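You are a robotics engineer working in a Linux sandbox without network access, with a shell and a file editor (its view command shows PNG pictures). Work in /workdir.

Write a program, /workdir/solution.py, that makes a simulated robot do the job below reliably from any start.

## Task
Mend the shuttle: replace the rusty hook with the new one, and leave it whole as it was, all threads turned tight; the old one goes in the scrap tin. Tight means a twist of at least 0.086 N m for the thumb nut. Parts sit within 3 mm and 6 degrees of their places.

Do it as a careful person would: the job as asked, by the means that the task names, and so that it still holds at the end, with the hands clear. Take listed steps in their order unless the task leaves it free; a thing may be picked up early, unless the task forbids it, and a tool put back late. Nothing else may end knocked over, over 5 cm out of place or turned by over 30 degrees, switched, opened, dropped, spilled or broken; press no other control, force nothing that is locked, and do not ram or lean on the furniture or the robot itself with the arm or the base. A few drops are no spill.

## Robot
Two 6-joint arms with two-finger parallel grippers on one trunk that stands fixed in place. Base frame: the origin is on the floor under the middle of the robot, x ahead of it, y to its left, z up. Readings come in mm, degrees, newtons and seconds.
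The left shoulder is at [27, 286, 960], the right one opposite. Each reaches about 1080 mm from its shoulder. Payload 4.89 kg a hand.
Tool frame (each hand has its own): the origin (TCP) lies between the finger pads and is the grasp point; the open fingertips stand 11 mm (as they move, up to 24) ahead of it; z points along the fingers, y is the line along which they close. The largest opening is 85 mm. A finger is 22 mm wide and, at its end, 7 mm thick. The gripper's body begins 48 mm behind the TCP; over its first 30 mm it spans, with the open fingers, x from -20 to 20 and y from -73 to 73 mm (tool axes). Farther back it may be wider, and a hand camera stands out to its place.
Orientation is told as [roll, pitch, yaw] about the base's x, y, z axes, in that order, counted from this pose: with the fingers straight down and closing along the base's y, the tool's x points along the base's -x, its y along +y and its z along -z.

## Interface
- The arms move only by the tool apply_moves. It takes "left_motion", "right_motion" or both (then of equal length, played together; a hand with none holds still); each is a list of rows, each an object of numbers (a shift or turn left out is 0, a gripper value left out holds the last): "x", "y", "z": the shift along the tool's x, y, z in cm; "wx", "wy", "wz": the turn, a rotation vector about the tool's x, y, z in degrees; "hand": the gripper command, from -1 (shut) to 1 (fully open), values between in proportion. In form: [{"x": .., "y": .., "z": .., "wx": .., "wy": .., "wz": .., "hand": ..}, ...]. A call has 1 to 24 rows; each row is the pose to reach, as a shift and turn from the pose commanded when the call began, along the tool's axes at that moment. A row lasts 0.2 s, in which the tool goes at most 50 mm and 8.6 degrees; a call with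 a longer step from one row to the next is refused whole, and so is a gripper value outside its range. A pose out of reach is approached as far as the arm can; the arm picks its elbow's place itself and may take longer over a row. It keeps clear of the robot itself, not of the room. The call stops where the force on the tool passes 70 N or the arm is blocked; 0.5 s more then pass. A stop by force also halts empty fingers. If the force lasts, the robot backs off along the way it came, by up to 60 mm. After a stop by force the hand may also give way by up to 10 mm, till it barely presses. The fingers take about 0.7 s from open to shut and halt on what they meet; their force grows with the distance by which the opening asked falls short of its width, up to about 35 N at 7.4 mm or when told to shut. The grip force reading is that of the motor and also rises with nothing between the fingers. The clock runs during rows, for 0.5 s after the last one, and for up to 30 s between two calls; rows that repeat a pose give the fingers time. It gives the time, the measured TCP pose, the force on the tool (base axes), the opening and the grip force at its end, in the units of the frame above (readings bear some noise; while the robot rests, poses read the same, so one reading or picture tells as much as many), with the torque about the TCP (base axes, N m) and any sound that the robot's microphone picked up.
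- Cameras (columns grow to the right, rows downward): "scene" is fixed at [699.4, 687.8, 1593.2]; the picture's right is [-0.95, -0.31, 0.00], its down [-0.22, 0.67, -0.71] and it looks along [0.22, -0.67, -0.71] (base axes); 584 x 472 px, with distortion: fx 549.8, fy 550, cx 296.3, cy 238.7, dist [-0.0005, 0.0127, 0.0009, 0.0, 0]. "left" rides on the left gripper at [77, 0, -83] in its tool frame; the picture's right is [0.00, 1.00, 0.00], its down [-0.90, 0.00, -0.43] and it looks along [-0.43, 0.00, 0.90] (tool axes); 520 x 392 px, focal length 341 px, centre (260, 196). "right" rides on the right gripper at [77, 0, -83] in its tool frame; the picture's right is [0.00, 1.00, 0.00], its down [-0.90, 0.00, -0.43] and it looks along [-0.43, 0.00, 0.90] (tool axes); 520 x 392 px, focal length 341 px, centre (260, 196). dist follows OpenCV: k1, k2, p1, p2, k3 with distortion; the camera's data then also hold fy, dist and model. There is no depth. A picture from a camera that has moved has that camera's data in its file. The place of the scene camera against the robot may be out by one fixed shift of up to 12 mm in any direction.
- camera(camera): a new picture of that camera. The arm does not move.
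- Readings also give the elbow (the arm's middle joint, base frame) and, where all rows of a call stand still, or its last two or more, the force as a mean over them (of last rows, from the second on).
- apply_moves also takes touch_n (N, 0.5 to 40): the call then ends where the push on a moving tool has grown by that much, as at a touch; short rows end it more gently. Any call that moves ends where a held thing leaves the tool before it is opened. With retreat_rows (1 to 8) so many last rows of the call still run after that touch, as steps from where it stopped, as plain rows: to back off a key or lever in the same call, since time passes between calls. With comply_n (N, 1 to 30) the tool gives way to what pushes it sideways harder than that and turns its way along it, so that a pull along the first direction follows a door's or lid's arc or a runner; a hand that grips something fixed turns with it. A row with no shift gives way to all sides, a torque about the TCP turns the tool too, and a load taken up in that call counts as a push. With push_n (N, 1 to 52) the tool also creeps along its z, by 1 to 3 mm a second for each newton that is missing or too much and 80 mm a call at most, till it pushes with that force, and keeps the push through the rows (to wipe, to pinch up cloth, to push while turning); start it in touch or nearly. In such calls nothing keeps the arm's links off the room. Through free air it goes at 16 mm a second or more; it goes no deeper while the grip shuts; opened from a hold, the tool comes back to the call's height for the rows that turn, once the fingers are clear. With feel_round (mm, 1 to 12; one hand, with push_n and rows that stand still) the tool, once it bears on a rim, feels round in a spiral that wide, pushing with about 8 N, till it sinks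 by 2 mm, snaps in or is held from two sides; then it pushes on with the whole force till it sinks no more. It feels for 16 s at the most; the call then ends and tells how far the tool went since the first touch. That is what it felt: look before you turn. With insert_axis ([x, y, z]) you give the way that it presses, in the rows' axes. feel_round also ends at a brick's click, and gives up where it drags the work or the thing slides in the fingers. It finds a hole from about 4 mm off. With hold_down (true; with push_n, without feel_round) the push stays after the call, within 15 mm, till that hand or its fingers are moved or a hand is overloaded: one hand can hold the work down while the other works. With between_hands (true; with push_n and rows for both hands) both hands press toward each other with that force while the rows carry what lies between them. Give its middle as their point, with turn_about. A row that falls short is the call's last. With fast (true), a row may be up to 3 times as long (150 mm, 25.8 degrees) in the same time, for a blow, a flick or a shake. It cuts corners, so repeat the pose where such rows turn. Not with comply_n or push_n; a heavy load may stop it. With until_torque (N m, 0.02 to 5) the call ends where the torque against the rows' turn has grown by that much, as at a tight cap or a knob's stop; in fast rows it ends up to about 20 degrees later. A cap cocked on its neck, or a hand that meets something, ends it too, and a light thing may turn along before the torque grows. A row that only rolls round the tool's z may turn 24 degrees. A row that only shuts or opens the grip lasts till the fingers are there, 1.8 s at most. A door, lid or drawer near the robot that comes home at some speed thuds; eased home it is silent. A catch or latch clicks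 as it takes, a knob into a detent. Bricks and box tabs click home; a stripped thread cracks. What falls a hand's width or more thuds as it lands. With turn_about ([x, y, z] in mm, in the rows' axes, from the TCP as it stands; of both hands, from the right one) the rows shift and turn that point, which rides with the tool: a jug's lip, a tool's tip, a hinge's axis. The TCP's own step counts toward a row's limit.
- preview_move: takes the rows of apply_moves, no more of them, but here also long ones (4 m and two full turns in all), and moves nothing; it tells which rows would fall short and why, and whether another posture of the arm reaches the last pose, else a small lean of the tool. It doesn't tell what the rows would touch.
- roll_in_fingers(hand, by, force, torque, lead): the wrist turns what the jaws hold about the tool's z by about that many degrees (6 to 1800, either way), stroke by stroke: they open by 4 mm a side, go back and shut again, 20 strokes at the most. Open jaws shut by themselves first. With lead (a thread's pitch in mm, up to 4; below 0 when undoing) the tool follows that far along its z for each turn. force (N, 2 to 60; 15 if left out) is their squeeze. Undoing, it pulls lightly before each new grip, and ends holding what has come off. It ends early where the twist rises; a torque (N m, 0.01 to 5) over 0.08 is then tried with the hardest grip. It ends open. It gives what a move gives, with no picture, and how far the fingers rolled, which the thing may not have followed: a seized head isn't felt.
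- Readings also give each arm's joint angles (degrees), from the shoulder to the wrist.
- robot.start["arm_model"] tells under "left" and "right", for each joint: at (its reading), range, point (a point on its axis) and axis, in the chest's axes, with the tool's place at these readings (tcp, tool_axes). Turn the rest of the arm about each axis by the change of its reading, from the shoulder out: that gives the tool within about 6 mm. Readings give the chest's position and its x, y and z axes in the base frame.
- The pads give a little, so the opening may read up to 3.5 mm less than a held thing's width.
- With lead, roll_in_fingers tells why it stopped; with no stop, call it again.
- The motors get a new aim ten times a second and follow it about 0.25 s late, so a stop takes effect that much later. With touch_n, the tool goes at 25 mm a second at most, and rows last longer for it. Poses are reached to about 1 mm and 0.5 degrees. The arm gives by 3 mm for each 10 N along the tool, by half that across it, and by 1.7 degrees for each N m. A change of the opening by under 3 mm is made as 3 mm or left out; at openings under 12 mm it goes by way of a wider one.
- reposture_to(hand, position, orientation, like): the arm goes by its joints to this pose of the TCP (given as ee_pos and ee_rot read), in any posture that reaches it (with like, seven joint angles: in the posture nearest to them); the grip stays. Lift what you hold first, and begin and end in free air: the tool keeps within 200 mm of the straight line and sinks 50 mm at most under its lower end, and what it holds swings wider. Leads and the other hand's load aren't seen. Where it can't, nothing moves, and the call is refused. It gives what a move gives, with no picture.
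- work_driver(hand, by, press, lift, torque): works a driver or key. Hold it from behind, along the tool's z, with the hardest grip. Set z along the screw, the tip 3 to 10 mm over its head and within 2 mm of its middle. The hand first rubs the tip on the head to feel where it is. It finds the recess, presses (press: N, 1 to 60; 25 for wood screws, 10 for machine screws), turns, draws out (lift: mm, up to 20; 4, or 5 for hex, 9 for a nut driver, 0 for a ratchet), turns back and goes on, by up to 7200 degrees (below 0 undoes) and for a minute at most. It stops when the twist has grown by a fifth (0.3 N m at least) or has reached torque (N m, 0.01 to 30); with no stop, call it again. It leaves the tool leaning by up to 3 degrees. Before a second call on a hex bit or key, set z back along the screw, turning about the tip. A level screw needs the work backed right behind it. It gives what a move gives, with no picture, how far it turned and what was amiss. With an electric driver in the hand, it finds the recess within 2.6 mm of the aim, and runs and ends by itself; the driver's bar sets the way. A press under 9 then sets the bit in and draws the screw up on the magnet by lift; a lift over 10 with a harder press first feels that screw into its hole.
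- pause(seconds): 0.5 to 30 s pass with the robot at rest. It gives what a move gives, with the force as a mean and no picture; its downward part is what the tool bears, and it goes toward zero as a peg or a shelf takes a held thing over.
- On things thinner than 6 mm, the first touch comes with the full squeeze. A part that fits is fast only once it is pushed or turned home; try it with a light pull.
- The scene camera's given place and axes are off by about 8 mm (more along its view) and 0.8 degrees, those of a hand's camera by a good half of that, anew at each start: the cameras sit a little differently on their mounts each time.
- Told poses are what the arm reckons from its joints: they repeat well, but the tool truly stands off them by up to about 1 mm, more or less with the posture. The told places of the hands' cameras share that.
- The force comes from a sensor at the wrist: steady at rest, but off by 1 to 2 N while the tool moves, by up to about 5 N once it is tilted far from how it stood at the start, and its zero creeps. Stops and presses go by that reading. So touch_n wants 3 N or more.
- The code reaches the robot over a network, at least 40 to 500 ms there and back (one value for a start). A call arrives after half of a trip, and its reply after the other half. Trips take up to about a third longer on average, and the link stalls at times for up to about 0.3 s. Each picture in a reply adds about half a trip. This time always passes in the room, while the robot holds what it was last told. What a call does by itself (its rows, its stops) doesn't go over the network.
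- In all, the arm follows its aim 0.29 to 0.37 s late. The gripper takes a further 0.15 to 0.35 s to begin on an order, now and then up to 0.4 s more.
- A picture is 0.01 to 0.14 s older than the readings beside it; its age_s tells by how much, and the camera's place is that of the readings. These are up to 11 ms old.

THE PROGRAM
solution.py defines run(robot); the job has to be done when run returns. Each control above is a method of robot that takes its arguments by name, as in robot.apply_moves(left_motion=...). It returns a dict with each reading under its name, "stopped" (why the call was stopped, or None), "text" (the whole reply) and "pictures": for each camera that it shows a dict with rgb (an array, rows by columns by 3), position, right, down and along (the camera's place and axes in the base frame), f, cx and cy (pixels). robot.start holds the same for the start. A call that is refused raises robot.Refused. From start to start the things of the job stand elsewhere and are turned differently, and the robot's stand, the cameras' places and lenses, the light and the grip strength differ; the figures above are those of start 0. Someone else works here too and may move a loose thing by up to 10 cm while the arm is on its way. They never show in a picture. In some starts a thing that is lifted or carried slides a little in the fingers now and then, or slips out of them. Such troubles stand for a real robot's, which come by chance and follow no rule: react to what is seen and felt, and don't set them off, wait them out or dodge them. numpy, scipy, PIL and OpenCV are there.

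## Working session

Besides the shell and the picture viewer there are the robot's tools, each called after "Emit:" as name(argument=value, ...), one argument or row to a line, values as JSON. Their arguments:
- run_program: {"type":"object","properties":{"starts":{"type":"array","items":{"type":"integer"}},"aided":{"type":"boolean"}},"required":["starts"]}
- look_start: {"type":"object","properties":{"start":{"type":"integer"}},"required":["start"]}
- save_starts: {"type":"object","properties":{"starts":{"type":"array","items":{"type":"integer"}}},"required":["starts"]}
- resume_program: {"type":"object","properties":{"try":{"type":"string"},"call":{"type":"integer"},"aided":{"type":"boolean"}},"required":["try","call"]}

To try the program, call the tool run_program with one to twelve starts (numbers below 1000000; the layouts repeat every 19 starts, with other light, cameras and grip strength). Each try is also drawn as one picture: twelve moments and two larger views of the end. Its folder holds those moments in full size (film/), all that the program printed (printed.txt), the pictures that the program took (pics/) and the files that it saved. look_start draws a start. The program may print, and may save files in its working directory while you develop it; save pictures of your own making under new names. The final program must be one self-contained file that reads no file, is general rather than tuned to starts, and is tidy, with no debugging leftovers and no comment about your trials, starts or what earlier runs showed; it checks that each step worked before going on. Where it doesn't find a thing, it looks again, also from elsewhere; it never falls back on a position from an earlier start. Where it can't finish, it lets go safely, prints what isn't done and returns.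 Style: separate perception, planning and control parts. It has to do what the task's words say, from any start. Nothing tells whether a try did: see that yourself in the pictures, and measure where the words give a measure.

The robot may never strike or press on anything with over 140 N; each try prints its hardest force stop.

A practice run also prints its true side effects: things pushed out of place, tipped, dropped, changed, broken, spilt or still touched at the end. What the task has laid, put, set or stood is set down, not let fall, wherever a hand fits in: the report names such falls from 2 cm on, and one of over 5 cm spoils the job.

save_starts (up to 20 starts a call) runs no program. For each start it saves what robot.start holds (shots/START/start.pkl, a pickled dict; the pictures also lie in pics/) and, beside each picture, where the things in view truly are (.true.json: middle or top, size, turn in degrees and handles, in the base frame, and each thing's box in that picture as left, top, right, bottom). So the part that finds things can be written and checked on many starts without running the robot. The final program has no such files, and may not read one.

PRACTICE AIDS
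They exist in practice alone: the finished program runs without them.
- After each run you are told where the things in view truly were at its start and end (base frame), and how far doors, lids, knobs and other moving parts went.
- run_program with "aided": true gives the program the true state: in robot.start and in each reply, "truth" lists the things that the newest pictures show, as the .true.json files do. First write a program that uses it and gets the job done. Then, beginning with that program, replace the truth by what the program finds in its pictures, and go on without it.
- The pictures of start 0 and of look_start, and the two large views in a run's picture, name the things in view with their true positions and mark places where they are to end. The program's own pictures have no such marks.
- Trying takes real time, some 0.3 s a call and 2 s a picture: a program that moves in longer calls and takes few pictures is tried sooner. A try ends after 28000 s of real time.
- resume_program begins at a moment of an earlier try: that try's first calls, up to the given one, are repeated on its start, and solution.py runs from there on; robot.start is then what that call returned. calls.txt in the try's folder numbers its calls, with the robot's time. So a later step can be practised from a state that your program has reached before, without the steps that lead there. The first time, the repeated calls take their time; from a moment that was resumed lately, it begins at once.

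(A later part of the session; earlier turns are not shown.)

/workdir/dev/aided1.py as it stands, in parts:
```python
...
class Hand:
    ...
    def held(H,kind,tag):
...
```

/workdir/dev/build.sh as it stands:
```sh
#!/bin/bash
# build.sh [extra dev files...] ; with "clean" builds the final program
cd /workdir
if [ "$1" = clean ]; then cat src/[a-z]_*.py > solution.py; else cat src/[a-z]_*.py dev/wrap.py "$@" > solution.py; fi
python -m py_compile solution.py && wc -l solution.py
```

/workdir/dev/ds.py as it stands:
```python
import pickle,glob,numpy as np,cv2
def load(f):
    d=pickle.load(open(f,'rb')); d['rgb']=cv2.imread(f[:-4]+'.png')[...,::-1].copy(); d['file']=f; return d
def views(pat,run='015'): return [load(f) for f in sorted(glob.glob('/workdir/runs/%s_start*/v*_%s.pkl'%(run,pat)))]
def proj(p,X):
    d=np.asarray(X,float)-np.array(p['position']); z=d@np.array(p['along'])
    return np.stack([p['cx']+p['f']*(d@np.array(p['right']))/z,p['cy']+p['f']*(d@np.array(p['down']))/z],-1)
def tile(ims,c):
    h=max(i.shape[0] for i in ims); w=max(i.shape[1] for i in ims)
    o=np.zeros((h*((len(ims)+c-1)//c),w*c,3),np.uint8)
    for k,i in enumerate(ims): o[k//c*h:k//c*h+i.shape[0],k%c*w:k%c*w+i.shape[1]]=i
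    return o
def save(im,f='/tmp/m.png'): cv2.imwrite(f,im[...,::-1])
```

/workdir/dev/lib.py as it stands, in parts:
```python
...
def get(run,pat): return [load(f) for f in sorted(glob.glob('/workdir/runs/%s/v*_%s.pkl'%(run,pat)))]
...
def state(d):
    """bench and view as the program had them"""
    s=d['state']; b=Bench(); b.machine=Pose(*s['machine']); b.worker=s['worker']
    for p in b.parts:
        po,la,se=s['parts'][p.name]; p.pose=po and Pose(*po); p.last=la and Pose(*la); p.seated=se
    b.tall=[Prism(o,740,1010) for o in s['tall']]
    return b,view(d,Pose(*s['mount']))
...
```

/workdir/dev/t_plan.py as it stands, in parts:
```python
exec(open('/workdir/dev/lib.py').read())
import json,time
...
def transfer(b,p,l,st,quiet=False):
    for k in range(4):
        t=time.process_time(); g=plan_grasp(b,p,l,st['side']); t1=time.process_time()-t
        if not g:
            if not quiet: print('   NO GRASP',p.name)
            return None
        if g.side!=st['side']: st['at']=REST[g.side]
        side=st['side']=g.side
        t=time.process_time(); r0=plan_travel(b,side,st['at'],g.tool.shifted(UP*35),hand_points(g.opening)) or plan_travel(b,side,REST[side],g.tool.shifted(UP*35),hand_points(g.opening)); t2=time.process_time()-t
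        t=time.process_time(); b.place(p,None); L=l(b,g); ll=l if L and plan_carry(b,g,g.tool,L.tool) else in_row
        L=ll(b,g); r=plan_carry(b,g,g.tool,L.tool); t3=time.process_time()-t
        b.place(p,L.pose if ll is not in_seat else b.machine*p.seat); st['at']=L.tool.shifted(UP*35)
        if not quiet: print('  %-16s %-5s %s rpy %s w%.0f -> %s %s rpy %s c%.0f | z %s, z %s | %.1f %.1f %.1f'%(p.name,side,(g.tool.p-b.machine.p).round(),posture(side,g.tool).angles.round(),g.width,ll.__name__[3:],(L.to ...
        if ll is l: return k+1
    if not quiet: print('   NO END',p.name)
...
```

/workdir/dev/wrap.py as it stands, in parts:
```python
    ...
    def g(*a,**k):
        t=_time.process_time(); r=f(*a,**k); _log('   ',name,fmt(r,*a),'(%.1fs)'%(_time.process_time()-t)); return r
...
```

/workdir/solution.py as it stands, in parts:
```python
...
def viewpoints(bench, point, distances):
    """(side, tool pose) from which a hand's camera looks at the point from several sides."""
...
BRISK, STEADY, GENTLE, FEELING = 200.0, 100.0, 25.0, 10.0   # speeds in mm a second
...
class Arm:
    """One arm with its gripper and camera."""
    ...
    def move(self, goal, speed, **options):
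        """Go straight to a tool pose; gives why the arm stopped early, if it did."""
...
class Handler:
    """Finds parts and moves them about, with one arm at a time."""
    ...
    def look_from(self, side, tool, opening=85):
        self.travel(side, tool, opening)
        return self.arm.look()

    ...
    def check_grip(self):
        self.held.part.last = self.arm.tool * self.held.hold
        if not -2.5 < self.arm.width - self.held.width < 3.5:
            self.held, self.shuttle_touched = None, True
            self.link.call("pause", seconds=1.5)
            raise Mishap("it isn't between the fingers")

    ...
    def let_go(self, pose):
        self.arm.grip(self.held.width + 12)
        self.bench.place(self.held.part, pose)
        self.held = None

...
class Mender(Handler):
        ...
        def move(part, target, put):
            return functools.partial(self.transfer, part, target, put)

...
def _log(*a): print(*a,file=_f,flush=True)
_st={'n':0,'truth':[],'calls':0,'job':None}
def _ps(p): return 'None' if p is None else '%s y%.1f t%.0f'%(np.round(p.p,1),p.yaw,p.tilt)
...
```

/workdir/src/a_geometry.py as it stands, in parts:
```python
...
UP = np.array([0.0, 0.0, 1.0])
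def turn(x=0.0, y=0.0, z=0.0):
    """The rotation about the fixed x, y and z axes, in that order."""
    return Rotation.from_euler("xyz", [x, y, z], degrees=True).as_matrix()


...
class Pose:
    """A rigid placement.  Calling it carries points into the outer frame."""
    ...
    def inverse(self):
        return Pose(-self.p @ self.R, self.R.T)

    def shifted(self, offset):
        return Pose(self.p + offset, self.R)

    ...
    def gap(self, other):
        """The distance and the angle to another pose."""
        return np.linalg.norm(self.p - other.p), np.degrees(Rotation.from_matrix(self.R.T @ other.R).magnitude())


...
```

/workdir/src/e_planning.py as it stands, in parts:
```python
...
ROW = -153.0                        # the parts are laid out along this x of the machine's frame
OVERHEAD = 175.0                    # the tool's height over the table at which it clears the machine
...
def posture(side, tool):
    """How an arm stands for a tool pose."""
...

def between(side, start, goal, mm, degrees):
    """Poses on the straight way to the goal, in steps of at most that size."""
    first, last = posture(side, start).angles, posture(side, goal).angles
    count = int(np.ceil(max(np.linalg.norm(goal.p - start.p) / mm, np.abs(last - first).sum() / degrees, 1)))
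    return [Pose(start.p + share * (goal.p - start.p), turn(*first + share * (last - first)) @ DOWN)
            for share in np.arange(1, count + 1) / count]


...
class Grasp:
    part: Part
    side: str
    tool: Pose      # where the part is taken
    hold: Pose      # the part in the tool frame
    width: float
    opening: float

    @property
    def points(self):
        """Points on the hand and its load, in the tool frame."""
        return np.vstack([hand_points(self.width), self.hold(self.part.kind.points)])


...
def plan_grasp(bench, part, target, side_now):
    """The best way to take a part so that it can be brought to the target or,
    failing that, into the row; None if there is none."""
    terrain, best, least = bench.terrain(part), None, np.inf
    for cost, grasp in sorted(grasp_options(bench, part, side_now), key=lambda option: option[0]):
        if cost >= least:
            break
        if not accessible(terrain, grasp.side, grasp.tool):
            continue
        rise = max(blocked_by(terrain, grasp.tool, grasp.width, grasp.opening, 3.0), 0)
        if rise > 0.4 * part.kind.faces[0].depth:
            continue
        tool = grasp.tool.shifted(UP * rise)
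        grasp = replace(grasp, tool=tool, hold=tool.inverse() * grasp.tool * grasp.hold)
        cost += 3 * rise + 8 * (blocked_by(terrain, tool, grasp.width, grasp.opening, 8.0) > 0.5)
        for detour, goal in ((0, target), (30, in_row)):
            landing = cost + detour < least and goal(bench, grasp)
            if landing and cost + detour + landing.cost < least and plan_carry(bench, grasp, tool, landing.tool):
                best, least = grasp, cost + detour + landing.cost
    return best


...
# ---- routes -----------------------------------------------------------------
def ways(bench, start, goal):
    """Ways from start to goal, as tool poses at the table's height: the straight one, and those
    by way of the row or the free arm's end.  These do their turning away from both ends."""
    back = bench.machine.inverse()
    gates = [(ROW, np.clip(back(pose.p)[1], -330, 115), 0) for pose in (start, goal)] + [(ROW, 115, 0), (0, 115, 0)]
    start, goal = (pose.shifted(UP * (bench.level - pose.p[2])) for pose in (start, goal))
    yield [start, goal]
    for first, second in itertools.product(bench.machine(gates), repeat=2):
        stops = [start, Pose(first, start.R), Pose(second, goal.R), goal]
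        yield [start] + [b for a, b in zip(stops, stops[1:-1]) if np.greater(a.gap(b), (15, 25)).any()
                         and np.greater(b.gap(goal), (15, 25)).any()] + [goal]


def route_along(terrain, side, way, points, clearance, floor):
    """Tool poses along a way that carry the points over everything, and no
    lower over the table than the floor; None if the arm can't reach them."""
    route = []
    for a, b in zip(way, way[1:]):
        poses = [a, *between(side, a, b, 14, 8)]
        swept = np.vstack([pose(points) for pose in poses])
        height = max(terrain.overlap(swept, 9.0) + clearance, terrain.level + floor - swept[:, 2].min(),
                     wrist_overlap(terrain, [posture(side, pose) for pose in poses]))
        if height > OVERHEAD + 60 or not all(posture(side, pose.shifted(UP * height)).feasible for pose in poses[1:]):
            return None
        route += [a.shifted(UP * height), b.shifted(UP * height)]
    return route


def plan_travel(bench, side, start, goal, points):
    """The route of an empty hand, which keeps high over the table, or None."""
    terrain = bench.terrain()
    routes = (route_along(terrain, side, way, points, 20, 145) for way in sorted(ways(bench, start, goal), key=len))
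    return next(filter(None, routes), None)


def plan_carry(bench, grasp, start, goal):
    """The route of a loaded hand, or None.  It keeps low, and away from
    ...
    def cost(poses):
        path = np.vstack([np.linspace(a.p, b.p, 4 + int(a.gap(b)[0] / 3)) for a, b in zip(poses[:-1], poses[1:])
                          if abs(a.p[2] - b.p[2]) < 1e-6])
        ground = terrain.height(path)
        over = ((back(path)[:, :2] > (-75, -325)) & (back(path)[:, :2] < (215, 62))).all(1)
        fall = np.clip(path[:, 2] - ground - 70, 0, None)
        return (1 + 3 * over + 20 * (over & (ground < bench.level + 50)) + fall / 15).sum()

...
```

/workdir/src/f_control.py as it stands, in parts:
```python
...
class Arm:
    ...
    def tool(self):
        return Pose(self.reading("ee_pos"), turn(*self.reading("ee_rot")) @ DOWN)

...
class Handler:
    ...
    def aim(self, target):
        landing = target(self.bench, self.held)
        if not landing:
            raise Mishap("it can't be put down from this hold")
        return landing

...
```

```bash
cd /workdir; python - <<'E'
p='src/e_planning.py'; s=open(p).read()
def rep(a,b):
    global s
    assert s.count(a)==1,a
    s=s.replace(a,b)
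rep(s[s.index('def ways'):s.index('def route_along')],'''def ways(bench, side, start, goal):
    """Ways from start to goal, as tool poses at the table's height: the straight one, and those
    by way of the row or the free arm's end.  These do their turning away from both ends."""
    back = bench.machine.inverse()
    gates = [(ROW, np.clip(back(pose.p)[1], -330, 115), 0) for pose in (start, goal)] + [(ROW, 115, 0), (0, 115, 0)]
    start, goal = (pose.shifted(UP * (bench.level - pose.p[2])) for pose in (start, goal))
    firsts, seconds = ([within_reach(side, Pose(gate, end.R)) for gate in bench.machine(gates)] for end in (start, goal))
    yield [start, goal]
    for first, second in itertools.product(firsts, seconds):
        yield [start] + [b for a, b in ((start, first), (first, second)) if np.greater(a.gap(b), (15, 25)).any()
                         and np.greater(b.gap(goal), (15, 25)).any()] + [goal]


''')
rep('''def between(side''','''def within_reach(side, tool):
    """The pose, with the fingers pointed outward as far as it takes to reach high over it."""
    outward = turn(z=posture(side, tool).heading)
    leaned = (Pose(tool.p, outward @ turn(y=-lean) @ outward.T @ tool.R) for lean in range(0, 21, 4))
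    return next((pose for pose in leaned if posture(side, pose.shifted(UP * OVERHEAD)).feasible), tool)


def between(side''')
s=s.replace('ways(bench, start, goal), key','ways(bench, side, start, goal), key',1).replace('ways(bench, start, goal), key','ways(bench, grasp.side, start, goal), key')
rep('''    opening: float

    @property
    def points''','''    opening: float
    target: object = None   # where it can be brought from there: in_row, in_tin or in_seat

    @property
    def points''')
rep('best, least = grasp, cost + detour + landing.cost','best, least = replace(grasp, target=goal), cost + detour + landing.cost')
open(p,'w').write(s)
p='src/f_control.py'; s=open(p).read()
rep('''                landing = target(self.bench, self.held)
                if landing and plan_carry(self.bench, self.held, self.arm.tool, landing.tool):
''','''                if self.held.target is target:
''')
open(p,'w').write(s)
p='dev/t_plan.py'; s=open(p).read()
rep("L=l(b,g); ll=l if L and plan_carry(b,g,g.tool,L.tool) else in_row","ll=g.target")
rep("[round(q.p[2]-740) for q in r[::2]]","' '.join('%.0f>(%.0f,%.0f)'%(q.p[2]-740,*(q.p-b.machine.p)[:2]) for q in r[1::2])")
open(p,'w').write(s)
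E
export OMP_NUM_THREADS=1; dev/build.sh; (python dev/t_plan.py 0 1 2 3 4 5 6 7 8 9 > /tmp/p1.txt &  python dev/t_plan.py 10 11 12 13 14 15 16 17 18 > /tmp/p2.txt; wait); head -16 /tmp/p1.txt; grep -h "layout\|hook  \|NO\|Error" /tmp/p1.txt /tmp/p2.txt | cut -c1-190 | sed 's/  */ /g'
```

```text
1685 solution.py
layout 0 [845. -50. 740.] right hook [948.  235.  747.5] tin [802.  89. 751.]
  cover            right [  0.   0. 119.] rpy [ 0. -0. 90.] w58 -> row [-153. -210.   29.] rpy [ 0. -0. 90.] c0 | z [166], z 177>(-153,0) 57>(-153,-210) | 1.3 0.1 1.3
  bobbin case      right [  0.   0. 136.] rpy [ 0. -0. 75.] w24 -> row [-153.  170.   27.] rpy [ 0. -0. 75.] c0 | z [168], z 158>(0,115) 60>(-153,170) | 0.2 0.0 0.2
  bobbin           right [  0.   0. 134.] rpy [ 0. -0. 68.] w19 -> row [-153.  120.   25.] rpy [ 0. -0. 82.] c0 | z [168], z 155>(0,115) 58>(-153,120) | 0.3 0.0 0.3
  inner thumb nut  right [  0. -38. 132.] rpy [ 0. -0. 68.] w17 -> row [-153.   80.   24.] rpy [ 0. -0. 82.] c0 | z [168], z 155>(0,115) 58>(-153,115) 52>(-153,80) | 0.3 0.1 0.3
  outer thumb nut  right [  0.  38. 132.] rpy [ 0. -0. 68.] w17 -> row [-153.   40.   24.] rpy [ 0. -0. 82.] c0 | z [168], z 151>(0,115) 58>(-153,115) 52>(-153,40) | 0.5 0.0 0.5
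  race ring        right [  0.   0. 121.] rpy [ 0. -0. 79.] w49 -> row [-153.  -90.   22.] rpy [ 0. -0. 79.] c0 | z [163], z 152>(-153,0) 50>(-153,-90) | 0.8 0.0 0.7
  rusty hook       right [  0.   0. 124.] rpy [ 0. -0. 90.] w23 -> tin [-52. 135.  34.] rpy [ 0. -0. 90.] c0 | z [168], z 160>(0,115) 64>(-52,135) | 0.2 0.0 0.2
  new hook         left  [101. 283.  31.] rpy [ 0. -8. 53.] w23 -> row [-188.  -13.   31.] rpy [ 0. -8. 87.] c0 | z [169], z 63>(-153,115) 59>(-153,115) 59>(-188,-13) | 1.1 0.0 0.8
  new hook         right [-188.  -10.   30.] rpy [ 0. -0. 87.] w23 -> seat [  0.   0. 124.] rpy [ 0. -0. 90.] c0 | z [168], z 58>(-153,115) 64>(0,115) 160>(0,0) | 0.5 0.0 0.4
  race ring        right [-153.  -90.   22.] rpy [ 0. -0. 79.] w49 -> seat [  0.   0. 121.] rpy [ 0. -0. 79.] c0 | z [163], z 50>(-153,0) 152>(0,0) | 0.8 0.0 0.7
  outer thumb nut  right [-153.   40.   24.] rpy [ 0. -0. 82.] w17 -> seat [  0.  38. 137.] rpy [ 0. -0. 90.] c0 | z [168], z 52>(-153,115) 58>(0,115) 151>(0,38) | 0.4 0.0 0.3
  inner thumb nut  right [-153.   80.   24.] rpy [ 0. -0. 83.] w17 -> seat [  0. -38. 137.] rpy [ 0. -0. 90.] c0 | z [168], z 52>(-153,115) 58>(0,115) 155>(0,-38) | 0.2 0.0 0.2
  bobbin           right [-153.  120.   25.] rpy [ 0. -0. 82.] w19 -> seat [  0.   0. 134.] rpy [ 0. -0. 90.] c0 | z [168], z 58>(0,115) 155>(0,0) | 0.2 0.0 0.2
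  bobbin case      right [-153.  170.   27.] rpy [ 0. -0. 75.] w24 -> seat [  0.   0. 138.] rpy [ 0. -0. 75.] c0 | z [168], z 60>(0,115) 158>(0,0) | 0.2 0.1 0.2
  cover            right [-153. -210.   29.] rpy [ 0. -0. 90.] w58 -> seat [  0.   0. 120.] rpy [ 0. -0. 90.] c0 | z [161], z 57>(-153,0) 177>(0,0) | 1.2 0.0 1.1
layout 0 [845. -50. 740.] right hook [948. 235. 747.5] tin [802. 89. 751.]
 rusty hook right [ 0. 0. 124.] rpy [ 0. -0. 90.] w23 -> tin [-52. 135. 34.] rpy [ 0. -0. 90.] c0 | z [168], z 160>(0,115) 64>(-52,135) | 0.2 0.0 0.2
 new hook left [101. 283. 31.] rpy [ 0. -8. 53.] w23 -> row [-188. -13. 31.] rpy [ 0. -8. 87.] c0 | z [169], z 63>(-153,115) 59>(-153,115) 59>(-188,-13) | 1.1 0.0 0.8
 new hook right [-188. -10. 30.] rpy [ 0. -0. 87.] w23 -> seat [ 0. 0. 124.] rpy [ 0. -0. 90.] c0 | z [168], z 58>(-153,115) 64>(0,115) 160>(0,0) | 0.5 0.0 0.4
layout 1 [695. -50. 740.] right hook [730. 64. 747.5] tin [646. 283. 751.]
 rusty hook right [ 0. 0. 124.] rpy [ 0. -0. 90.] w23 -> tin [-49. 329. 37.] rpy [ 0. -10. 90.] c5 | z [168], z 160>(0,115) 64>(-49,329) | 0.5 0.0 0.4
 new hook right [ 35. 114. 30.] rpy [ 0. -0. -67.] w23 -> seat [ 0. 0. 124.] rpy [ 0. -0. 90.] c0 | z [169], z 160>(0,0) | 0.3 0.0 0.1
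layout 2 [ 695. -150. 740.] right hook [773. -26. 747.5] tin [756. 125. 751.]
 rusty hook right [ 0. 0. 124.] rpy [ 0. -0. 90.] w23 -> tin [ 61. 275. 34.] rpy [ 0. -0. 90.] c0 | z [168], z 160>(0,115) 62>(61,275) | 0.3 0.0 0.3
 new hook right [ 78. 124. 30.] rpy [ 0. -0. 61.] w23 -> seat [ 0. 0. 124.] rpy [ 0. -0. 90.] c0 | z [168], z 58>(0,115) 58>(0,115) 160>(0,0) | 0.2 0.0 0.1
layout 3 [ 745. -100. 740.] right hook [822. 38. 747.5] tin [758. 170. 751.]
 rusty hook right [ 0. 0. 124.] rpy [ 0. -0. 90.] w23 -> tin [ 13. 266. 37.] rpy [ 0. -10. 90.] c5 | z [168], z 160>(0,115) 64>(13,266) | 0.6 0.0 0.3
 new hook right [ 77. 138. 30.] rpy [ 0. -0. 59.] w23 -> seat [ 0. 0. 124.] rpy [ 0. -0. 90.] c0 | z [169], z 58>(0,115) 58>(0,115) 160>(0,0) | 0.2 0.0 0.1
layout 4 [ 845. -150. 740.] right hook [971. -2. 747.5] tin [832. 191. 751.]
 rusty hook right [ 0. 0. 124.] rpy [ 0. -0. 90.] w23 -> tin [-18. 336. 39.] rpy [ 0. -20. 45.] c10 | z [168], z 160>(0,115) 91>(0,115) 91>(-18,336) | 1.8 0.0 0.8
 new hook right [121. 148. 32.] rpy [ 0. -30. -5.] w23 -> row [-188. -15. 32.] rpy [ 0. -30. 87.] c0 | z [170], z 95>(0,115) 115>(-153,115) 60>(-188,-15) | 1.5 0.0 1.3
 new hook right [-188. -10. 30.] rpy [ 0. -0. 87.] w23 -> seat [ 0. 0. 124.] rpy [ 0. -0. 90.] c0 | z [170], z 58>(-153,115) 58>(0,115) 160>(0,0) | 0.4 0.0 0.3
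layout 5 [ 795. -150. 740.] right hook [807. 27. 747.5] tin [928. 55. 751.]
 rusty hook right [ 0. 0. 124.] rpy [ 0. -0. 90.] w23 -> tin [120. 193. 39.] rpy [ 0. -20. 45.] c10 | z [168], z 160>(0,115) 91>(0,115) 91>(120,193) | 1.6 0.0 0.4
 new hook right [ 12. 177. 30.] rpy [ 0. -0. 82.] w23 -> seat [ 0. 0. 124.] rpy [ 0. -0. 90.] c0 | z [170], z 58>(0,115) 160>(0,0) | 0.2 0.0 0.2
layout 6 [ 645. -100. 740.] right hook [697. 31. 747.5] tin [730. 144. 751.]
 rusty hook right [ 0. 0. 124.] rpy [ 0. -0. 90.] w23 -> tin [ 85. 244. 34.] rpy [ 0. -0. 90.] c0 | z [168], z 160>(0,115) 62>(85,244) | 0.3 0.0 0.3
 new hook right [ 52. 131. 30.] rpy [ 0. -0. 18.] w23 -> seat [ 0. 0. 124.] rpy [ 0. -0. 90.] c0 | z [168], z 160>(0,0) | 0.3 0.0 0.2
layout 7 [ 645. -100. 740.] right hook [795. 23. 747.5] tin [776. 205. 751.]
 rusty hook right [ 0. 0. 124.] rpy [ 0. -0. 90.] w23 -> tin [117. 295. 37.] rpy [ 0. -10. 60.] c5 | z [168], z 160>(0,115) 63>(0,115) 66>(117,295) | 0.5 0.0 0.4
 new hook right [150. 123. 30.] rpy [ 0. -0. -49.] w23 -> seat [ 0. 0. 124.] rpy [ 0. -0. 90.] c0 | z [169], z 84>(0,115) 110>(0,115) 160>(0,0) | 0.3 0.0 0.2
layout 8 [795. -50. 740.] right hook [897. 84. 747.5] tin [880. 240. 751.]
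 rusty hook right [ 0. 0. 124.] rpy [ 0. -0. 90.] w23 -> row [-188. -10. 30.] rpy [ 0. -0. 90.] c0 | z [168], z 160>(0,115) 58>(-153,115) 58>(-188,-10) | 4.9 0.0 0.9
 rusty hook left [-188. -10. 30.] rpy [ 0. -0. 90.] w23 -> tin [ 85. 290. 34.] rpy [ 0. -0. 90.] c0 | z [168], z 58>(-153,115) 62>(85,290) | 3.8 0.0 0.4
 new hook left [101. 137. 31.] rpy [ 0. 8. 115.] w23 -> row [-188. -7. 31.] rpy [ 0. 8. 84.] c0 | z [169], z 59>(-153,115) 59>(-153,115) 59>(-188,-7) | 0.9 0.0 0.6
 new hook right [-188. -10. 30.] rpy [ 0. -0. 84.] w23 -> seat [ -0. 0. 124.] rpy [ 0. -0. 90.] c0 | z [168], z 58>(-153,115) 58>(0,115) 160>(-0,0) | 0.4 0.0 0.3
layout 9 [ 795. -100. 740.] right hook [916. 49. 747.5] tin [806. 128. 751.]
 rusty hook right [ 0. 0. 124.] rpy [ 0. -0. 90.] w23 -> tin [ 10. 224. 37.] rpy [ 0. -10. 75.] c5 | z [168], z 160>(0,115) 64>(10,224) | 0.4 0.0 0.3
 new hook right [118. 148. 32.] rpy [ 0. -22. 16.] w23 -> row [-188. -13. 32.] rpy [ 0. -22. 96.] c0 | z [170], z 112>(-153,115) 60>(-153,115) 60>(-188,-13) | 1.9 0.0 1.5
 new hook right [-188. -10. 30.] rpy [ 0. -0. 96.] w23 -> seat [ 0. 0. 124.] rpy [ 0. -0. 90.] c0 | z [170], z 58>(-153,115) 58>(0,115) 160>(0,0) | 0.4 0.0 0.3
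layout 10 [ 745. -150. 740.] right hook [781. 107. 747.5] tin [827. 231. 751.]
 rusty hook right [ 0. 0. 124.] rpy [ 0. -0. 90.] w23 -> tin [ 79. 370. 40.] rpy [ 0. -30. 75.] c15 | z [168], z 160>(0,115) 87>(-153,115) 78>(79,370) | 3.8 0.0 1.6
 new hook right [ 36. 257. 30.] rpy [ 0. -0. 101.] w23 -> seat [ 0. 0. 124.] rpy [ 0. -0. 90.] c0 | z [170, 170, 168], z 58>(0,115) 160>(0,0) | 0.2 0.1 0.2
layout 11 [695. -50. 740.] right hook [786. 84. 747.5] tin [676. 230. 751.]
 rusty hook right [ 0. 0. 124.] rpy [ 0. -0. 90.] w23 -> tin [-29. 279. 34.] rpy [ 0. -0. 30.] c0 | z [168], z 160>(0,115) 93>(0,115) 93>(-29,279) | 0.4 0.0 0.4
 new hook right [ 91. 134. 30.] rpy [ 0. -0. 52.] w23 -> seat [ 0. 0. 124.] rpy [ 0. -0. 90.] c0 | z [168], z 84>(0,115) 84>(0,115) 160>(0,0) | 0.3 0.0 0.2
layout 12 [745. -50. 740.] right hook [765. 90. 747.5] tin [736. 319. 751.]
 rusty hook right [ 0. 0. 124.] rpy [ 0. -0. 90.] w23 -> tin [-20. 351. 39.] rpy [ 0. -20. 45.] c10 | z [168], z 160>(0,115) 91>(0,115) 91>(-20,351) | 2.5 0.0 0.9
 new hook right [ 20. 140. 30.] rpy [ 0. -0. 117.] w23 -> seat [ 0. 0. 124.] rpy [ 0. -0. 90.] c0 | z [170], z 75>(0,115) 75>(0,115) 160>(0,0) | 0.3 0.0 0.2
layout 13 [ 745. -150. 740.] right hook [813. -43. 747.5] tin [826. 198. 751.]
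 rusty hook right [ 0. 0. 124.] rpy [ 0. -0. 90.] w23 -> tin [ 76. 343. 39.] rpy [ 0. -20. 45.] c10 | z [168], z 160>(0,115) 91>(0,115) 91>(76,343) | 1.7 0.0 0.7
 new hook right [ 68. 107. 30.] rpy [ 0. -0. 57.] w23 -> seat [ 0. 0. 124.] rpy [ 0. -0. 90.] c0 | z [170], z 160>(0,0) | 0.4 0.0 0.2
layout 14 [ 695. -100. 740.] right hook [822. 51. 747.5] tin [680. 195. 751.]
 rusty hook right [ 0. 0. 124.] rpy [ 0. -0. 90.] w23 -> tin [-15. 295. 34.] rpy [ 0. -0. 90.] c0 | z [168], z 160>(0,115) 62>(-15,295) | 0.2 0.0 0.2
 new hook right [125. 149. 31.] rpy [ 0. -8. 36.] w23 -> row [-188. -13. 31.] rpy [ 0. -8. 87.] c0 | z [169], z 86>(0,115) 95>(-153,115) 59>(-188,-13) | 1.6 0.0 1.1
 new hook right [-188. -10. 30.] rpy [ 0. -0. 87.] w23 -> seat [ 0. 0. 124.] rpy [ 0. -0. 90.] c0 | z [169], z 58>(-153,115) 58>(0,115) 160>(0,0) | 0.3 0.0 0.3
layout 15 [ 845. -150. 740.] right hook [888. -35. 747.5] tin [798. 10. 751.]
 rusty hook right [ 0. 0. 124.] rpy [ 0. -0. 90.] w23 -> tin [-47. 160. 34.] rpy [ 0. -0. 90.] c0 | z [168], z 160>(0,115) 62>(-47,160) | 0.2 0.0 0.2
 new hook right [ 41. 117. 32.] rpy [ 0. 15. 131.] w23 -> row [-188. -7. 32.] rpy [ 0. 15. 87.] c0 | z [170], z 80>(0,115) 100>(-153,115) 60>(-188,-7) | 1.7 0.0 1.3
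 new hook right [-188. -10. 30.] rpy [ 0. -0. 87.] w23 -> seat [ 0. 0. 124.] rpy [ 0. -0. 90.] c0 | z [170], z 58>(-153,115) 62>(0,115) 160>(0,0) | 0.4 0.0 0.4
layout 16 [ 845. -100. 740.] right hook [878. 141. 747.5] tin [821. 31. 751.]
 rusty hook right [ 0. 0. 124.] rpy [ 0. -0. 90.] w23 -> tin [-24. 131. 34.] rpy [ 0. -0. 75.] c0 | z [168], z 160>(0,115) 61>(-24,131) | 0.2 0.0 0.2
 new hook left [ 33. 241. 30.] rpy [ 0. -0. 96.] w23 -> row [-188. -10. 30.] rpy [ 0. -0. 84.] c0 | z [168], z 62>(-153,115) 58>(-188,-10) | 1.0 0.1 0.6
 new hook right [-188. -10. 30.] rpy [ 0. -0. 84.] w23 -> seat [ -0. 0. 124.] rpy [ 0. -0. 90.] c0 | z [168], z 58>(-153,115) 63>(0,115) 160>(-0,0) | 0.4 0.0 0.4
layout 17 [745. -50. 740.] right hook [796. 125. 747.5] tin [908. 171. 751.]
 rusty hook right [ 0. 0. 124.] rpy [ 0. -0. 90.] w23 -> tin [152. 206. 40.] rpy [ 0. -30. 30.] c15 | z [168], z 160>(0,115) 112>(0,115) 112>(152,206) | 4.0 0.0 1.6
 new hook right [ 51. 172. 31.] rpy [ 0. -8. 90.] w23 -> row [-188. -13. 31.] rpy [-0. -8. 84.] c0 | z [170], z 63>(-153,115) 59>(-188,-13) | 1.2 0.0 0.6
 new hook right [-188. -10. 30.] rpy [ 0. -0. 84.] w23 -> seat [ 0. 0. 124.] rpy [ 0. -0. 90.] c0 | z [169], z 58>(-153,115) 58>(0,115) 160>(0,0) | 0.3 0.0 0.3
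layout 18 [795. -50. 740.] right hook [976. 117. 747.5] tin [812. 162. 751.]
 rusty hook right [ 0. 0. 124.] rpy [ 0. -0. 90.] w23 -> tin [ 8. 202. 37.] rpy [ 0. -10. 45.] c5 | z [168], z 160>(0,115) 87>(0,115) 87>(8,202) | 0.4 0.0 0.3
 new hook left [178. 169. 32.] rpy [ 0. 22. 147.] w23 -> row [-188. -7. 32.] rpy [ 0. 22. 96.] c0 | z [170], z 152>(-188,-7) | 1.6 0.1 1.4
 new hook right [-188. -10. 30.] rpy [ 0. -0. 96.] w23 -> seat [ 0. 0. 124.] rpy [ 0. -0. 90.] c0 | z [168], z 58>(-153,115) 58>(0,115) 160>(0,0) | 0.4 0.0 0.4
```

```bash
cd /workdir; cat > dev/inject.py <<'E'


# ---- development: open the fingers on the way, to practise the recoveries ----
import random as _rnd
_inj={'armed':0,'gone':set(),'seen':[],'dropped':None,'rng':None}
_HAZ=1/14.
_play=Arm.play
def _play2(s,rows,**k):
    j=_st['job']
    if _inj['rng'] is None: _inj['rng']=_rnd.Random(str(s.link.robot.start['right_ee_pos'])+str(s.link.robot.start['pictures']['scene']['rgb'].sum()))
    if _inj['armed'] and j.held and not k.get('push_n') and 'x' in rows[0]:
        seat=j.held.part.seat and j.bench.machine(j.held.part.seat.p)
        for i,r in enumerate(rows):
            at=s.tool*Pose(np.array([r['x'],r['y'],r['z']])*10); c=at(j.held.hold.p)
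            free=np.hypot(*(c-seat)[:2])>5 or c[2]>j.bench.level+122
            if c[2]>j.bench.level+60 and free and _inj['rng'].random()<_HAZ:
                rows=[dict(q) for q in rows[:i+3]]
                for q in rows[max(i-1,0):]: q['hand']=min((s.width+7)/42.5-1,1)
                _inj['armed']-=1; _inj['dropped']=j.held.part; _inj['seen']=[]
                _play(s,rows,**k); _log('>> DROP',j.held.part.name,'at',np.round(j.bench.machine.inverse()(s.tool(j.held.hold.p))))
                _play(s,[{'hand':min((s.width+7)/42.5-1,1)}]); _play(s,[{'hand':-1}]); j.check_grip(); return 'stopped: dropped'
    return _play(s,rows,**k)
Arm.play=_play2
_pic1=Arm.picture
def _pic2(s):
    r=_pic1(s); p=_inj['dropped']
    if p:
        c=[t for t in _st['truth'] if (p.name.split()[-1] in t['name'] if 'hook' not in p.name else t['name']==p.name) and ('case' in t['name'])==('case' in p.name) and 'centre' in t]
        c=[t for t in c if not any(o is not p and o.pose and 'nut' in o.name and 'nut' in p.name and np.linalg.norm(o.pose.p-t['centre'])<8 for o in _st['job'].bench.parts)]
        _inj['seen']+=c[:1]
    return r
Arm.picture=_pic2
_search=Handler.search
def _search2(s,part):
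    if part is not _inj['dropped']: return _search(s,part)
    n0=_st['n']; err=None
    try: _search(s,part)
    except Failure as e: err=e
    t=_inj['seen'][-1] if _inj['seen'] else None; _inj['dropped']=None
    ok=bool(t and part.pose and np.linalg.norm(part.pose.p-t['centre'])<3)
    _log('>> LANDED',part.name,t and (np.round(s.bench.machine.inverse()(t['centre'])),t['tilt']),'found',ok,_ps(part.pose),'views',n0+1,_st['n'])
    if t and (not ok or 3<t['tilt']<177):
        n0=_st['n']
        for vp in itertools.islice(viewpoints(s.bench,np.array(t['centre']),(90,)),3):
            try: s.look_from(*vp)
            except Mishap: pass
        _log('>> EXTRA',part.name,t['centre'],t['tilt'],'views',n0+1,_st['n'])
    if err: raise err
Handler.search=_search2
_transfer3=Handler.transfer
def _transfer4(s,part,target,put):
    if part.name in _inj['gone']: return
    _inj['armed']=1
    try: _transfer3(s,part,target,put); _log('>> DONE',part.name)
    except Failure as e:
        _log('>> LOST',part.name,e); _inj['armed']=0
        if s.held: s.arm.move(s.arm.tool.shifted(-200*UP),GENTLE,touch_n=4); s.let_go(None)
        _inj['gone'].add(part.name); s.bench.parts.remove(part); part.seated=False
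        for thing in s.bench.parts:
            if not thing.pose: _inj['gone'].add(thing.name)
        s.bench.parts[:]=[t for t in s.bench.parts if t.pose]
Handler.transfer=_transfer4
E
python - <<'E'
p='/workdir/dev/inject.py'; s=open(p).read()
s=s.replace("seat=j.held.part.seat and j.bench.machine(j.held.part.seat.p)","seat=j.bench.machine(j.held.part.seat.p)")
open(p,'w').write(s)
p='/workdir/dev/lib.py'; s=open(p).read()
s=s.replace("""    for p in b.parts:
        po,la,se=s['parts'][p.name];""","""    b.parts=[p for p in b.parts if p.name in s['parts']]
    for p in b.parts:
        po,la,se=s['parts'][p.name];""")
open(p,'w').write(s)
E
dev/build.sh dev/inject.py; python -m pyflakes solution.py 2>/dev/null | head
```

```text
1747 solution.py
```

Emit:
run_program(
  starts=[2,6],
  aided=true,
)

```text
start 2: the program crashed; ended at 36 s after 24 calls; force stops 0; side effects: none; picture: runs/019_start2/film.png
truly, at the start (base frame, mm): new hook middle [773.0, -26.0, 747.0], turned 97.0 degrees; shuttle cover middle [695.0, -150.0, 850.0], turned -90.0 degrees; scrap tin top [756.0, 125.0, 744.0], turned -99.0 degrees; cream sewing machine middle [764.0, -290.0, 807.0], turned -90.0 degrees; scrap tin middle [756.0, 125.0, 751.0], turned -99.0 degrees
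truly, at the end (base frame, mm): new hook middle [773.0, -26.0, 747.0], turned 97.0 degrees; shuttle cover middle [695.0, -150.0, 850.0], turned -90.0 degrees; scrap tin top [756.0, 125.0, 744.0], turned -99.0 degrees; cream sewing machine middle [764.0, -290.0, 807.0], turned -90.0 degrees; scrap tin middle [756.0, 125.0, 751.0], turned -99.0 degrees
Traceback (most recent call last):
  File "solution.py", line 1683, in run
    try: _run(robot)
         ~~~~^^^^^^^
  File "solution.py", line 1615, in run
    steps[0][1]()
    ~~~~~~~~~~~^^
  File "solution.py", line 1739, in _transfer4
    try: _transfer3(s,part,target,put); _log('>> DONE',part.name)
         ~~~~~~~~~~^^^^^^^^^^^^^^^^^^^
  File "solution.py", line 1668, in _transfer2
    def _transfer2(s,part,landing,put): _log('== %s %s'%(part.name,landing.__name__)); return _transfer(s,part,landing,put)
                                                                                              ~~~~~~~~~^^^^^^^^^^^^^^^^^^^^
  File "solution.py", line 1476, in transfer
    self.take(self.approach(part, target))
              ~~~~~~~~~~~~~^^^^^^^^^^^^^^
  File "solution.py", line 1358, in approach
    grasp = plan_grasp(bench, part, target, self.arm.side)
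  File "solution.py", line 1659, in g
    t=_time.process_time(); r=f(*a,**k); _log('   ',name,fmt(r,*a),'(%.1fs)'%(_time.process_time()-t)); return r
                              ~^^^^^^^^
  File "solution.py", line 982, in plan_grasp
    if landing and cost + detour + landing.cost < least and plan_carry(bench, grasp, tool, landing.tool):
                                                            ~~~~~~~~~~^^^^^^^^^^^^^^^^^^^^^^^^^^^^^^^^^^
  File "solution.py", line 1111, in plan_carry
    for way in sorted(ways(bench, grasp.side, start, goal), key=cost):
               ~~~~~~^^^^^^^^^^^^^^^^^^^^^^^^^^^^^^^^^^^^^^^^^^^^^^^^
  File "solution.py", line 1103, in cost
    path = np.vstack([np.linspace(a.p, b.p, 4 + int(a.gap(b)[0] / 3)) for a, b in zip(poses[:-1], poses[1:])
ValueError: need at least one array to concatenate

start 6: the program crashed; ended at 34 s after 24 calls; force stops 0; side effects: none; picture: runs/019_start6/film.png
truly, at the start (base frame, mm): new hook middle [697.0, 31.0, 747.0], turned 18.0 degrees; shuttle cover middle [645.0, -100.0, 850.0], turned -90.0 degrees; scrap tin top [730.0, 144.0, 744.0], turned 64.0 degrees; cream sewing machine middle [714.0, -240.0, 807.0], turned -90.0 degrees; scrap tin middle [730.0, 144.0, 751.0], turned 64.0 degrees
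truly, at the end (base frame, mm): new hook middle [697.0, 31.0, 747.0], turned 18.0 degrees; shuttle cover middle [645.0, -100.0, 850.0], turned -90.0 degrees; scrap tin top [730.0, 144.0, 744.0], turned 64.0 degrees; cream sewing machine middle [714.0, -240.0, 807.0], turned -90.0 degrees; scrap tin middle [730.0, 144.0, 751.0], turned 64.0 degrees
Traceback (most recent call last):
  File "solution.py", line 1683, in run
    try: _run(robot)
         ~~~~^^^^^^^
  File "solution.py", line 1615, in run
    steps[0][1]()
    ~~~~~~~~~~~^^
  File "solution.py", line 1739, in _transfer4
    try: _transfer3(s,part,target,put); _log('>> DONE',part.name)
         ~~~~~~~~~~^^^^^^^^^^^^^^^^^^^
  File "solution.py", line 1668, in _transfer2
    def _transfer2(s,part,landing,put): _log('== %s %s'%(part.name,landing.__name__)); return _transfer(s,part,landing,put)
                                                                                              ~~~~~~~~~^^^^^^^^^^^^^^^^^^^^
  File "solution.py", line 1476, in transfer
    self.take(self.approach(part, target))
              ~~~~~~~~~~~~~^^^^^^^^^^^^^^
  File "solution.py", line 1358, in approach
    grasp = plan_grasp(bench, part, target, self.arm.side)
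  File "solution.py", line 1659, in g
    t=_time.process_time(); r=f(*a,**k); _log('   ',name,fmt(r,*a),'(%.1fs)'%(_time.process_time()-t)); return r
                              ~^^^^^^^^
  File "solution.py", line 982, in plan_grasp
    if landing and cost + detour + landing.cost < least and plan_carry(bench, grasp, tool, landing.tool):
                                                            ~~~~~~~~~~^^^^^^^^^^^^^^^^^^^^^^^^^^^^^^^^^^
  File "solution.py", line 1111, in plan_carry
    for way in sorted(ways(bench, grasp.side, start, goal), key=cost):
               ~~~~~~^^^^^^^^^^^^^^^^^^^^^^^^^^^^^^^^^^^^^^^^^^^^^^^^
  File "solution.py", line 1103, in cost
    path = np.vstack([np.linspace(a.p, b.p, 4 + int(a.gap(b)[0] / 3)) for a, b in zip(poses[:-1], poses[1:])
ValueError: need at least one array to concatenate
```

```bash
cd /workdir; python - <<'E'
p='src/e_planning.py'; s=open(p).read()
def rep(a,b):
    global s
    assert s.count(a)==1,a
    s=s.replace(a,b)
rep('''np.linspace(a.p, b.p, 4 + int(a.gap(b)[0] / 3)) for a, b in zip(poses[:-1], poses[1:])
                          if abs(a.p[2] - b.p[2]) < 1e-6])''','''np.linspace(a.p, b.p, 1 + int(np.hypot(*(a.p - b.p)[:2]) / 3))
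                          for a, b in zip(poses, poses[1:])])''')
rep("return (1 + 3 * over + 20 * (over & (ground < bench.level + 50)) + fall / 15).sum()","return 4 * len(poses) + (1 + 3 * over + 20 * (over & (ground < bench.level + 50)) + fall / 15).sum()")
open(p,'w').write(s)
E
export OMP_NUM_THREADS=1; python dev/t_plan.py 6 | cut -c1-190; dev/build.sh dev/inject.py
```

```text
layout 6 [ 645. -100.  740.] right hook [697.   31.  747.5] tin [730. 144. 751.]
  cover            right [  0.   0. 119.] rpy [ 0. -0. 90.] w58 -> row [-153. -210.   29.] rpy [ 0. -0. 90.] c0 | z [166], z 177>(-153,0) 57>(-153,-210) | 1.1 0.1 1.2
  bobbin case      right [  0.   0. 136.] rpy [ 0. -0. 75.] w24 -> row [-153.  170.   27.] rpy [ 0. -0. 75.] c0 | z [168], z 158>(0,115) 55>(-153,170) | 0.2 0.1 0.2
  bobbin           right [  0.   0. 134.] rpy [ 0. -0. 68.] w19 -> row [-153.  120.   25.] rpy [ 0. -0. 82.] c0 | z [168], z 155>(0,115) 53>(-153,120) | 0.3 0.0 0.3
  inner thumb nut  right [  0. -38. 132.] rpy [ 0. -0. 68.] w17 -> row [-153.   80.   24.] rpy [ 0. -0. 82.] c0 | z [168], z 154>(0,115) 52>(-153,115) 52>(-153,80) | 0.3 0.0 0.3
  outer thumb nut  right [  0.  38. 132.] rpy [ 0. -0. 68.] w17 -> row [-153.   40.   24.] rpy [ 0. -0. 82.] c0 | z [168], z 151>(0,115) 52>(-153,115) 52>(-153,40) | 0.5 0.0 0.5
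  race ring        right [  0.   0. 121.] rpy [ 0. -0. 79.] w49 -> row [-153.  -90.   22.] rpy [ 0. -0. 79.] c0 | z [163], z 152>(-153,0) 50>(-153,-90) | 0.7 0.0 0.7
  rusty hook       right [  0.   0. 124.] rpy [ 0. -0. 90.] w23 -> tin [ 85. 244.  34.] rpy [ 0. -0. 90.] c0 | z [168], z 160>(0,115) 62>(85,244) | 0.3 0.0 0.3
  new hook         right [ 52. 131.  30.] rpy [ 0. -0. 18.] w23 -> seat [  0.   0. 124.] rpy [ 0. -0. 90.] c0 | z [168], z 160>(0,0) | 0.3 0.0 0.2
  race ring        right [-153.  -90.   22.] rpy [ 0. -0. 79.] w49 -> seat [  0.   0. 121.] rpy [ 0. -0. 79.] c0 | z [163], z 50>(-153,0) 152>(0,0) | 0.6 0.0 0.5
  outer thumb nut  right [-153.   40.   24.] rpy [ 0. -0. 82.] w17 -> seat [  0.  38. 137.] rpy [ 0. -0. 90.] c0 | z [168], z 52>(-153,115) 52>(0,115) 151>(0,38) | 0.3 0.0 0.3
  inner thumb nut  right [-153.   80.   24.] rpy [ 0. -0. 82.] w17 -> seat [  0. -38. 137.] rpy [ 0. -0. 90.] c0 | z [168], z 52>(-153,115) 52>(0,115) 154>(0,-38) | 0.2 0.0 0.1
  bobbin           right [-153.  120.   25.] rpy [ 0. -0. 82.] w19 -> seat [  0.   0. 134.] rpy [ 0. -0. 90.] c0 | z [168], z 53>(0,115) 155>(0,0) | 0.2 0.0 0.2
  bobbin case      right [-153.  170.   27.] rpy [ 0. -0. 75.] w24 -> seat [  0.   0. 138.] rpy [ 0. -0. 75.] c0 | z [168], z 55>(0,115) 158>(0,0) | 0.2 0.0 0.2
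  cover            right [-153. -210.   29.] rpy [ 0. -0. 90.] w58 -> seat [  0.   0. 120.] rpy [ 0. -0. 90.] c0 | z [161], z 57>(-153,0) 177>(0,0) | 0.9 0.0 1.0
1747 solution.py
```

Emit:
run_program(
  starts=[2,6],
  aided=true,
)

```text
start 2: the program ran to its end; ended at 2107 s after 622 calls; force stops 0; side effects: none; picture: runs/020_start2/film.png
truly, at the start (base frame, mm): new hook middle [773.0, -26.0, 747.0], turned 97.0 degrees; shuttle cover middle [695.0, -150.0, 850.0], turned -90.0 degrees; scrap tin top [756.0, 125.0, 744.0], turned -99.0 degrees; cream sewing machine middle [764.0, -290.0, 807.0], turned -90.0 degrees; scrap tin middle [756.0, 125.0, 751.0], turned -99.0 degrees
truly, at the end (base frame, mm): new hook middle [693.0, -151.0, 841.0], turned -111.0 degrees; shuttle cover middle [693.0, -150.0, 850.0], turned -90.0 degrees; rusty hook middle [757.0, 127.0, 751.0], turned -89.0 degrees; scrap tin top [756.0, 125.0, 744.0], turned -99.0 degrees; cream sewing machine middle [763.0, -290.0, 807.0], turned -90.0 degrees
bobbin case: it isn't between the fingers
bobbin case: it isn't between the fingers
inner thumb nut: it isn't between the fingers
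outer thumb nut: it isn't between the fingers
rusty hook: it isn't between the fingers
new hook: it isn't between the fingers
race ring: it isn't between the fingers
race ring: it sits askew in the fingers
cover: it isn't between the fingers
cover: it doesn't go into its seat
cover: it doesn't go into its seat
cover: it doesn't go into its seat
The shuttle is mended, and the rusty hook is in the tin.

start 6: the program ran to its end; ended at 119 s after 57 calls; force stops 0; side effects: none; picture: runs/020_start6/film.png
truly, at the start (base frame, mm): new hook middle [697.0, 31.0, 747.0], turned 18.0 degrees; shuttle cover middle [645.0, -100.0, 850.0], turned -90.0 degrees; scrap tin top [730.0, 144.0, 744.0], turned 64.0 degrees; cream sewing machine middle [714.0, -240.0, 807.0], turned -90.0 degrees; scrap tin middle [730.0, 144.0, 751.0], turned 64.0 degrees
truly, at the end (base frame, mm): new hook middle [697.0, 31.0, 747.0], turned 18.0 degrees; shuttle cover middle [645.0, -100.0, 851.0], turned -90.0 degrees; scrap tin top [730.0, 144.0, 744.0], turned 64.0 degrees; cream sewing machine middle [714.0, -240.0, 807.0], turned -90.0 degrees
cover: it isn't between the fingers
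Stopped: the hand has no way to go. Not done: measure the open shuttle, take off the bobbin case, take off the bobbin, take off the inner thumb nut, take off the outer thumb nut, take off the race ring, put the rusty hook in the tin, look at the new hook, fit the new hook, fit the race ring, fit the outer thumb nut, fit the inner thumb nut, fit the bobbin, fit the bobbin case, fit the cover.
```

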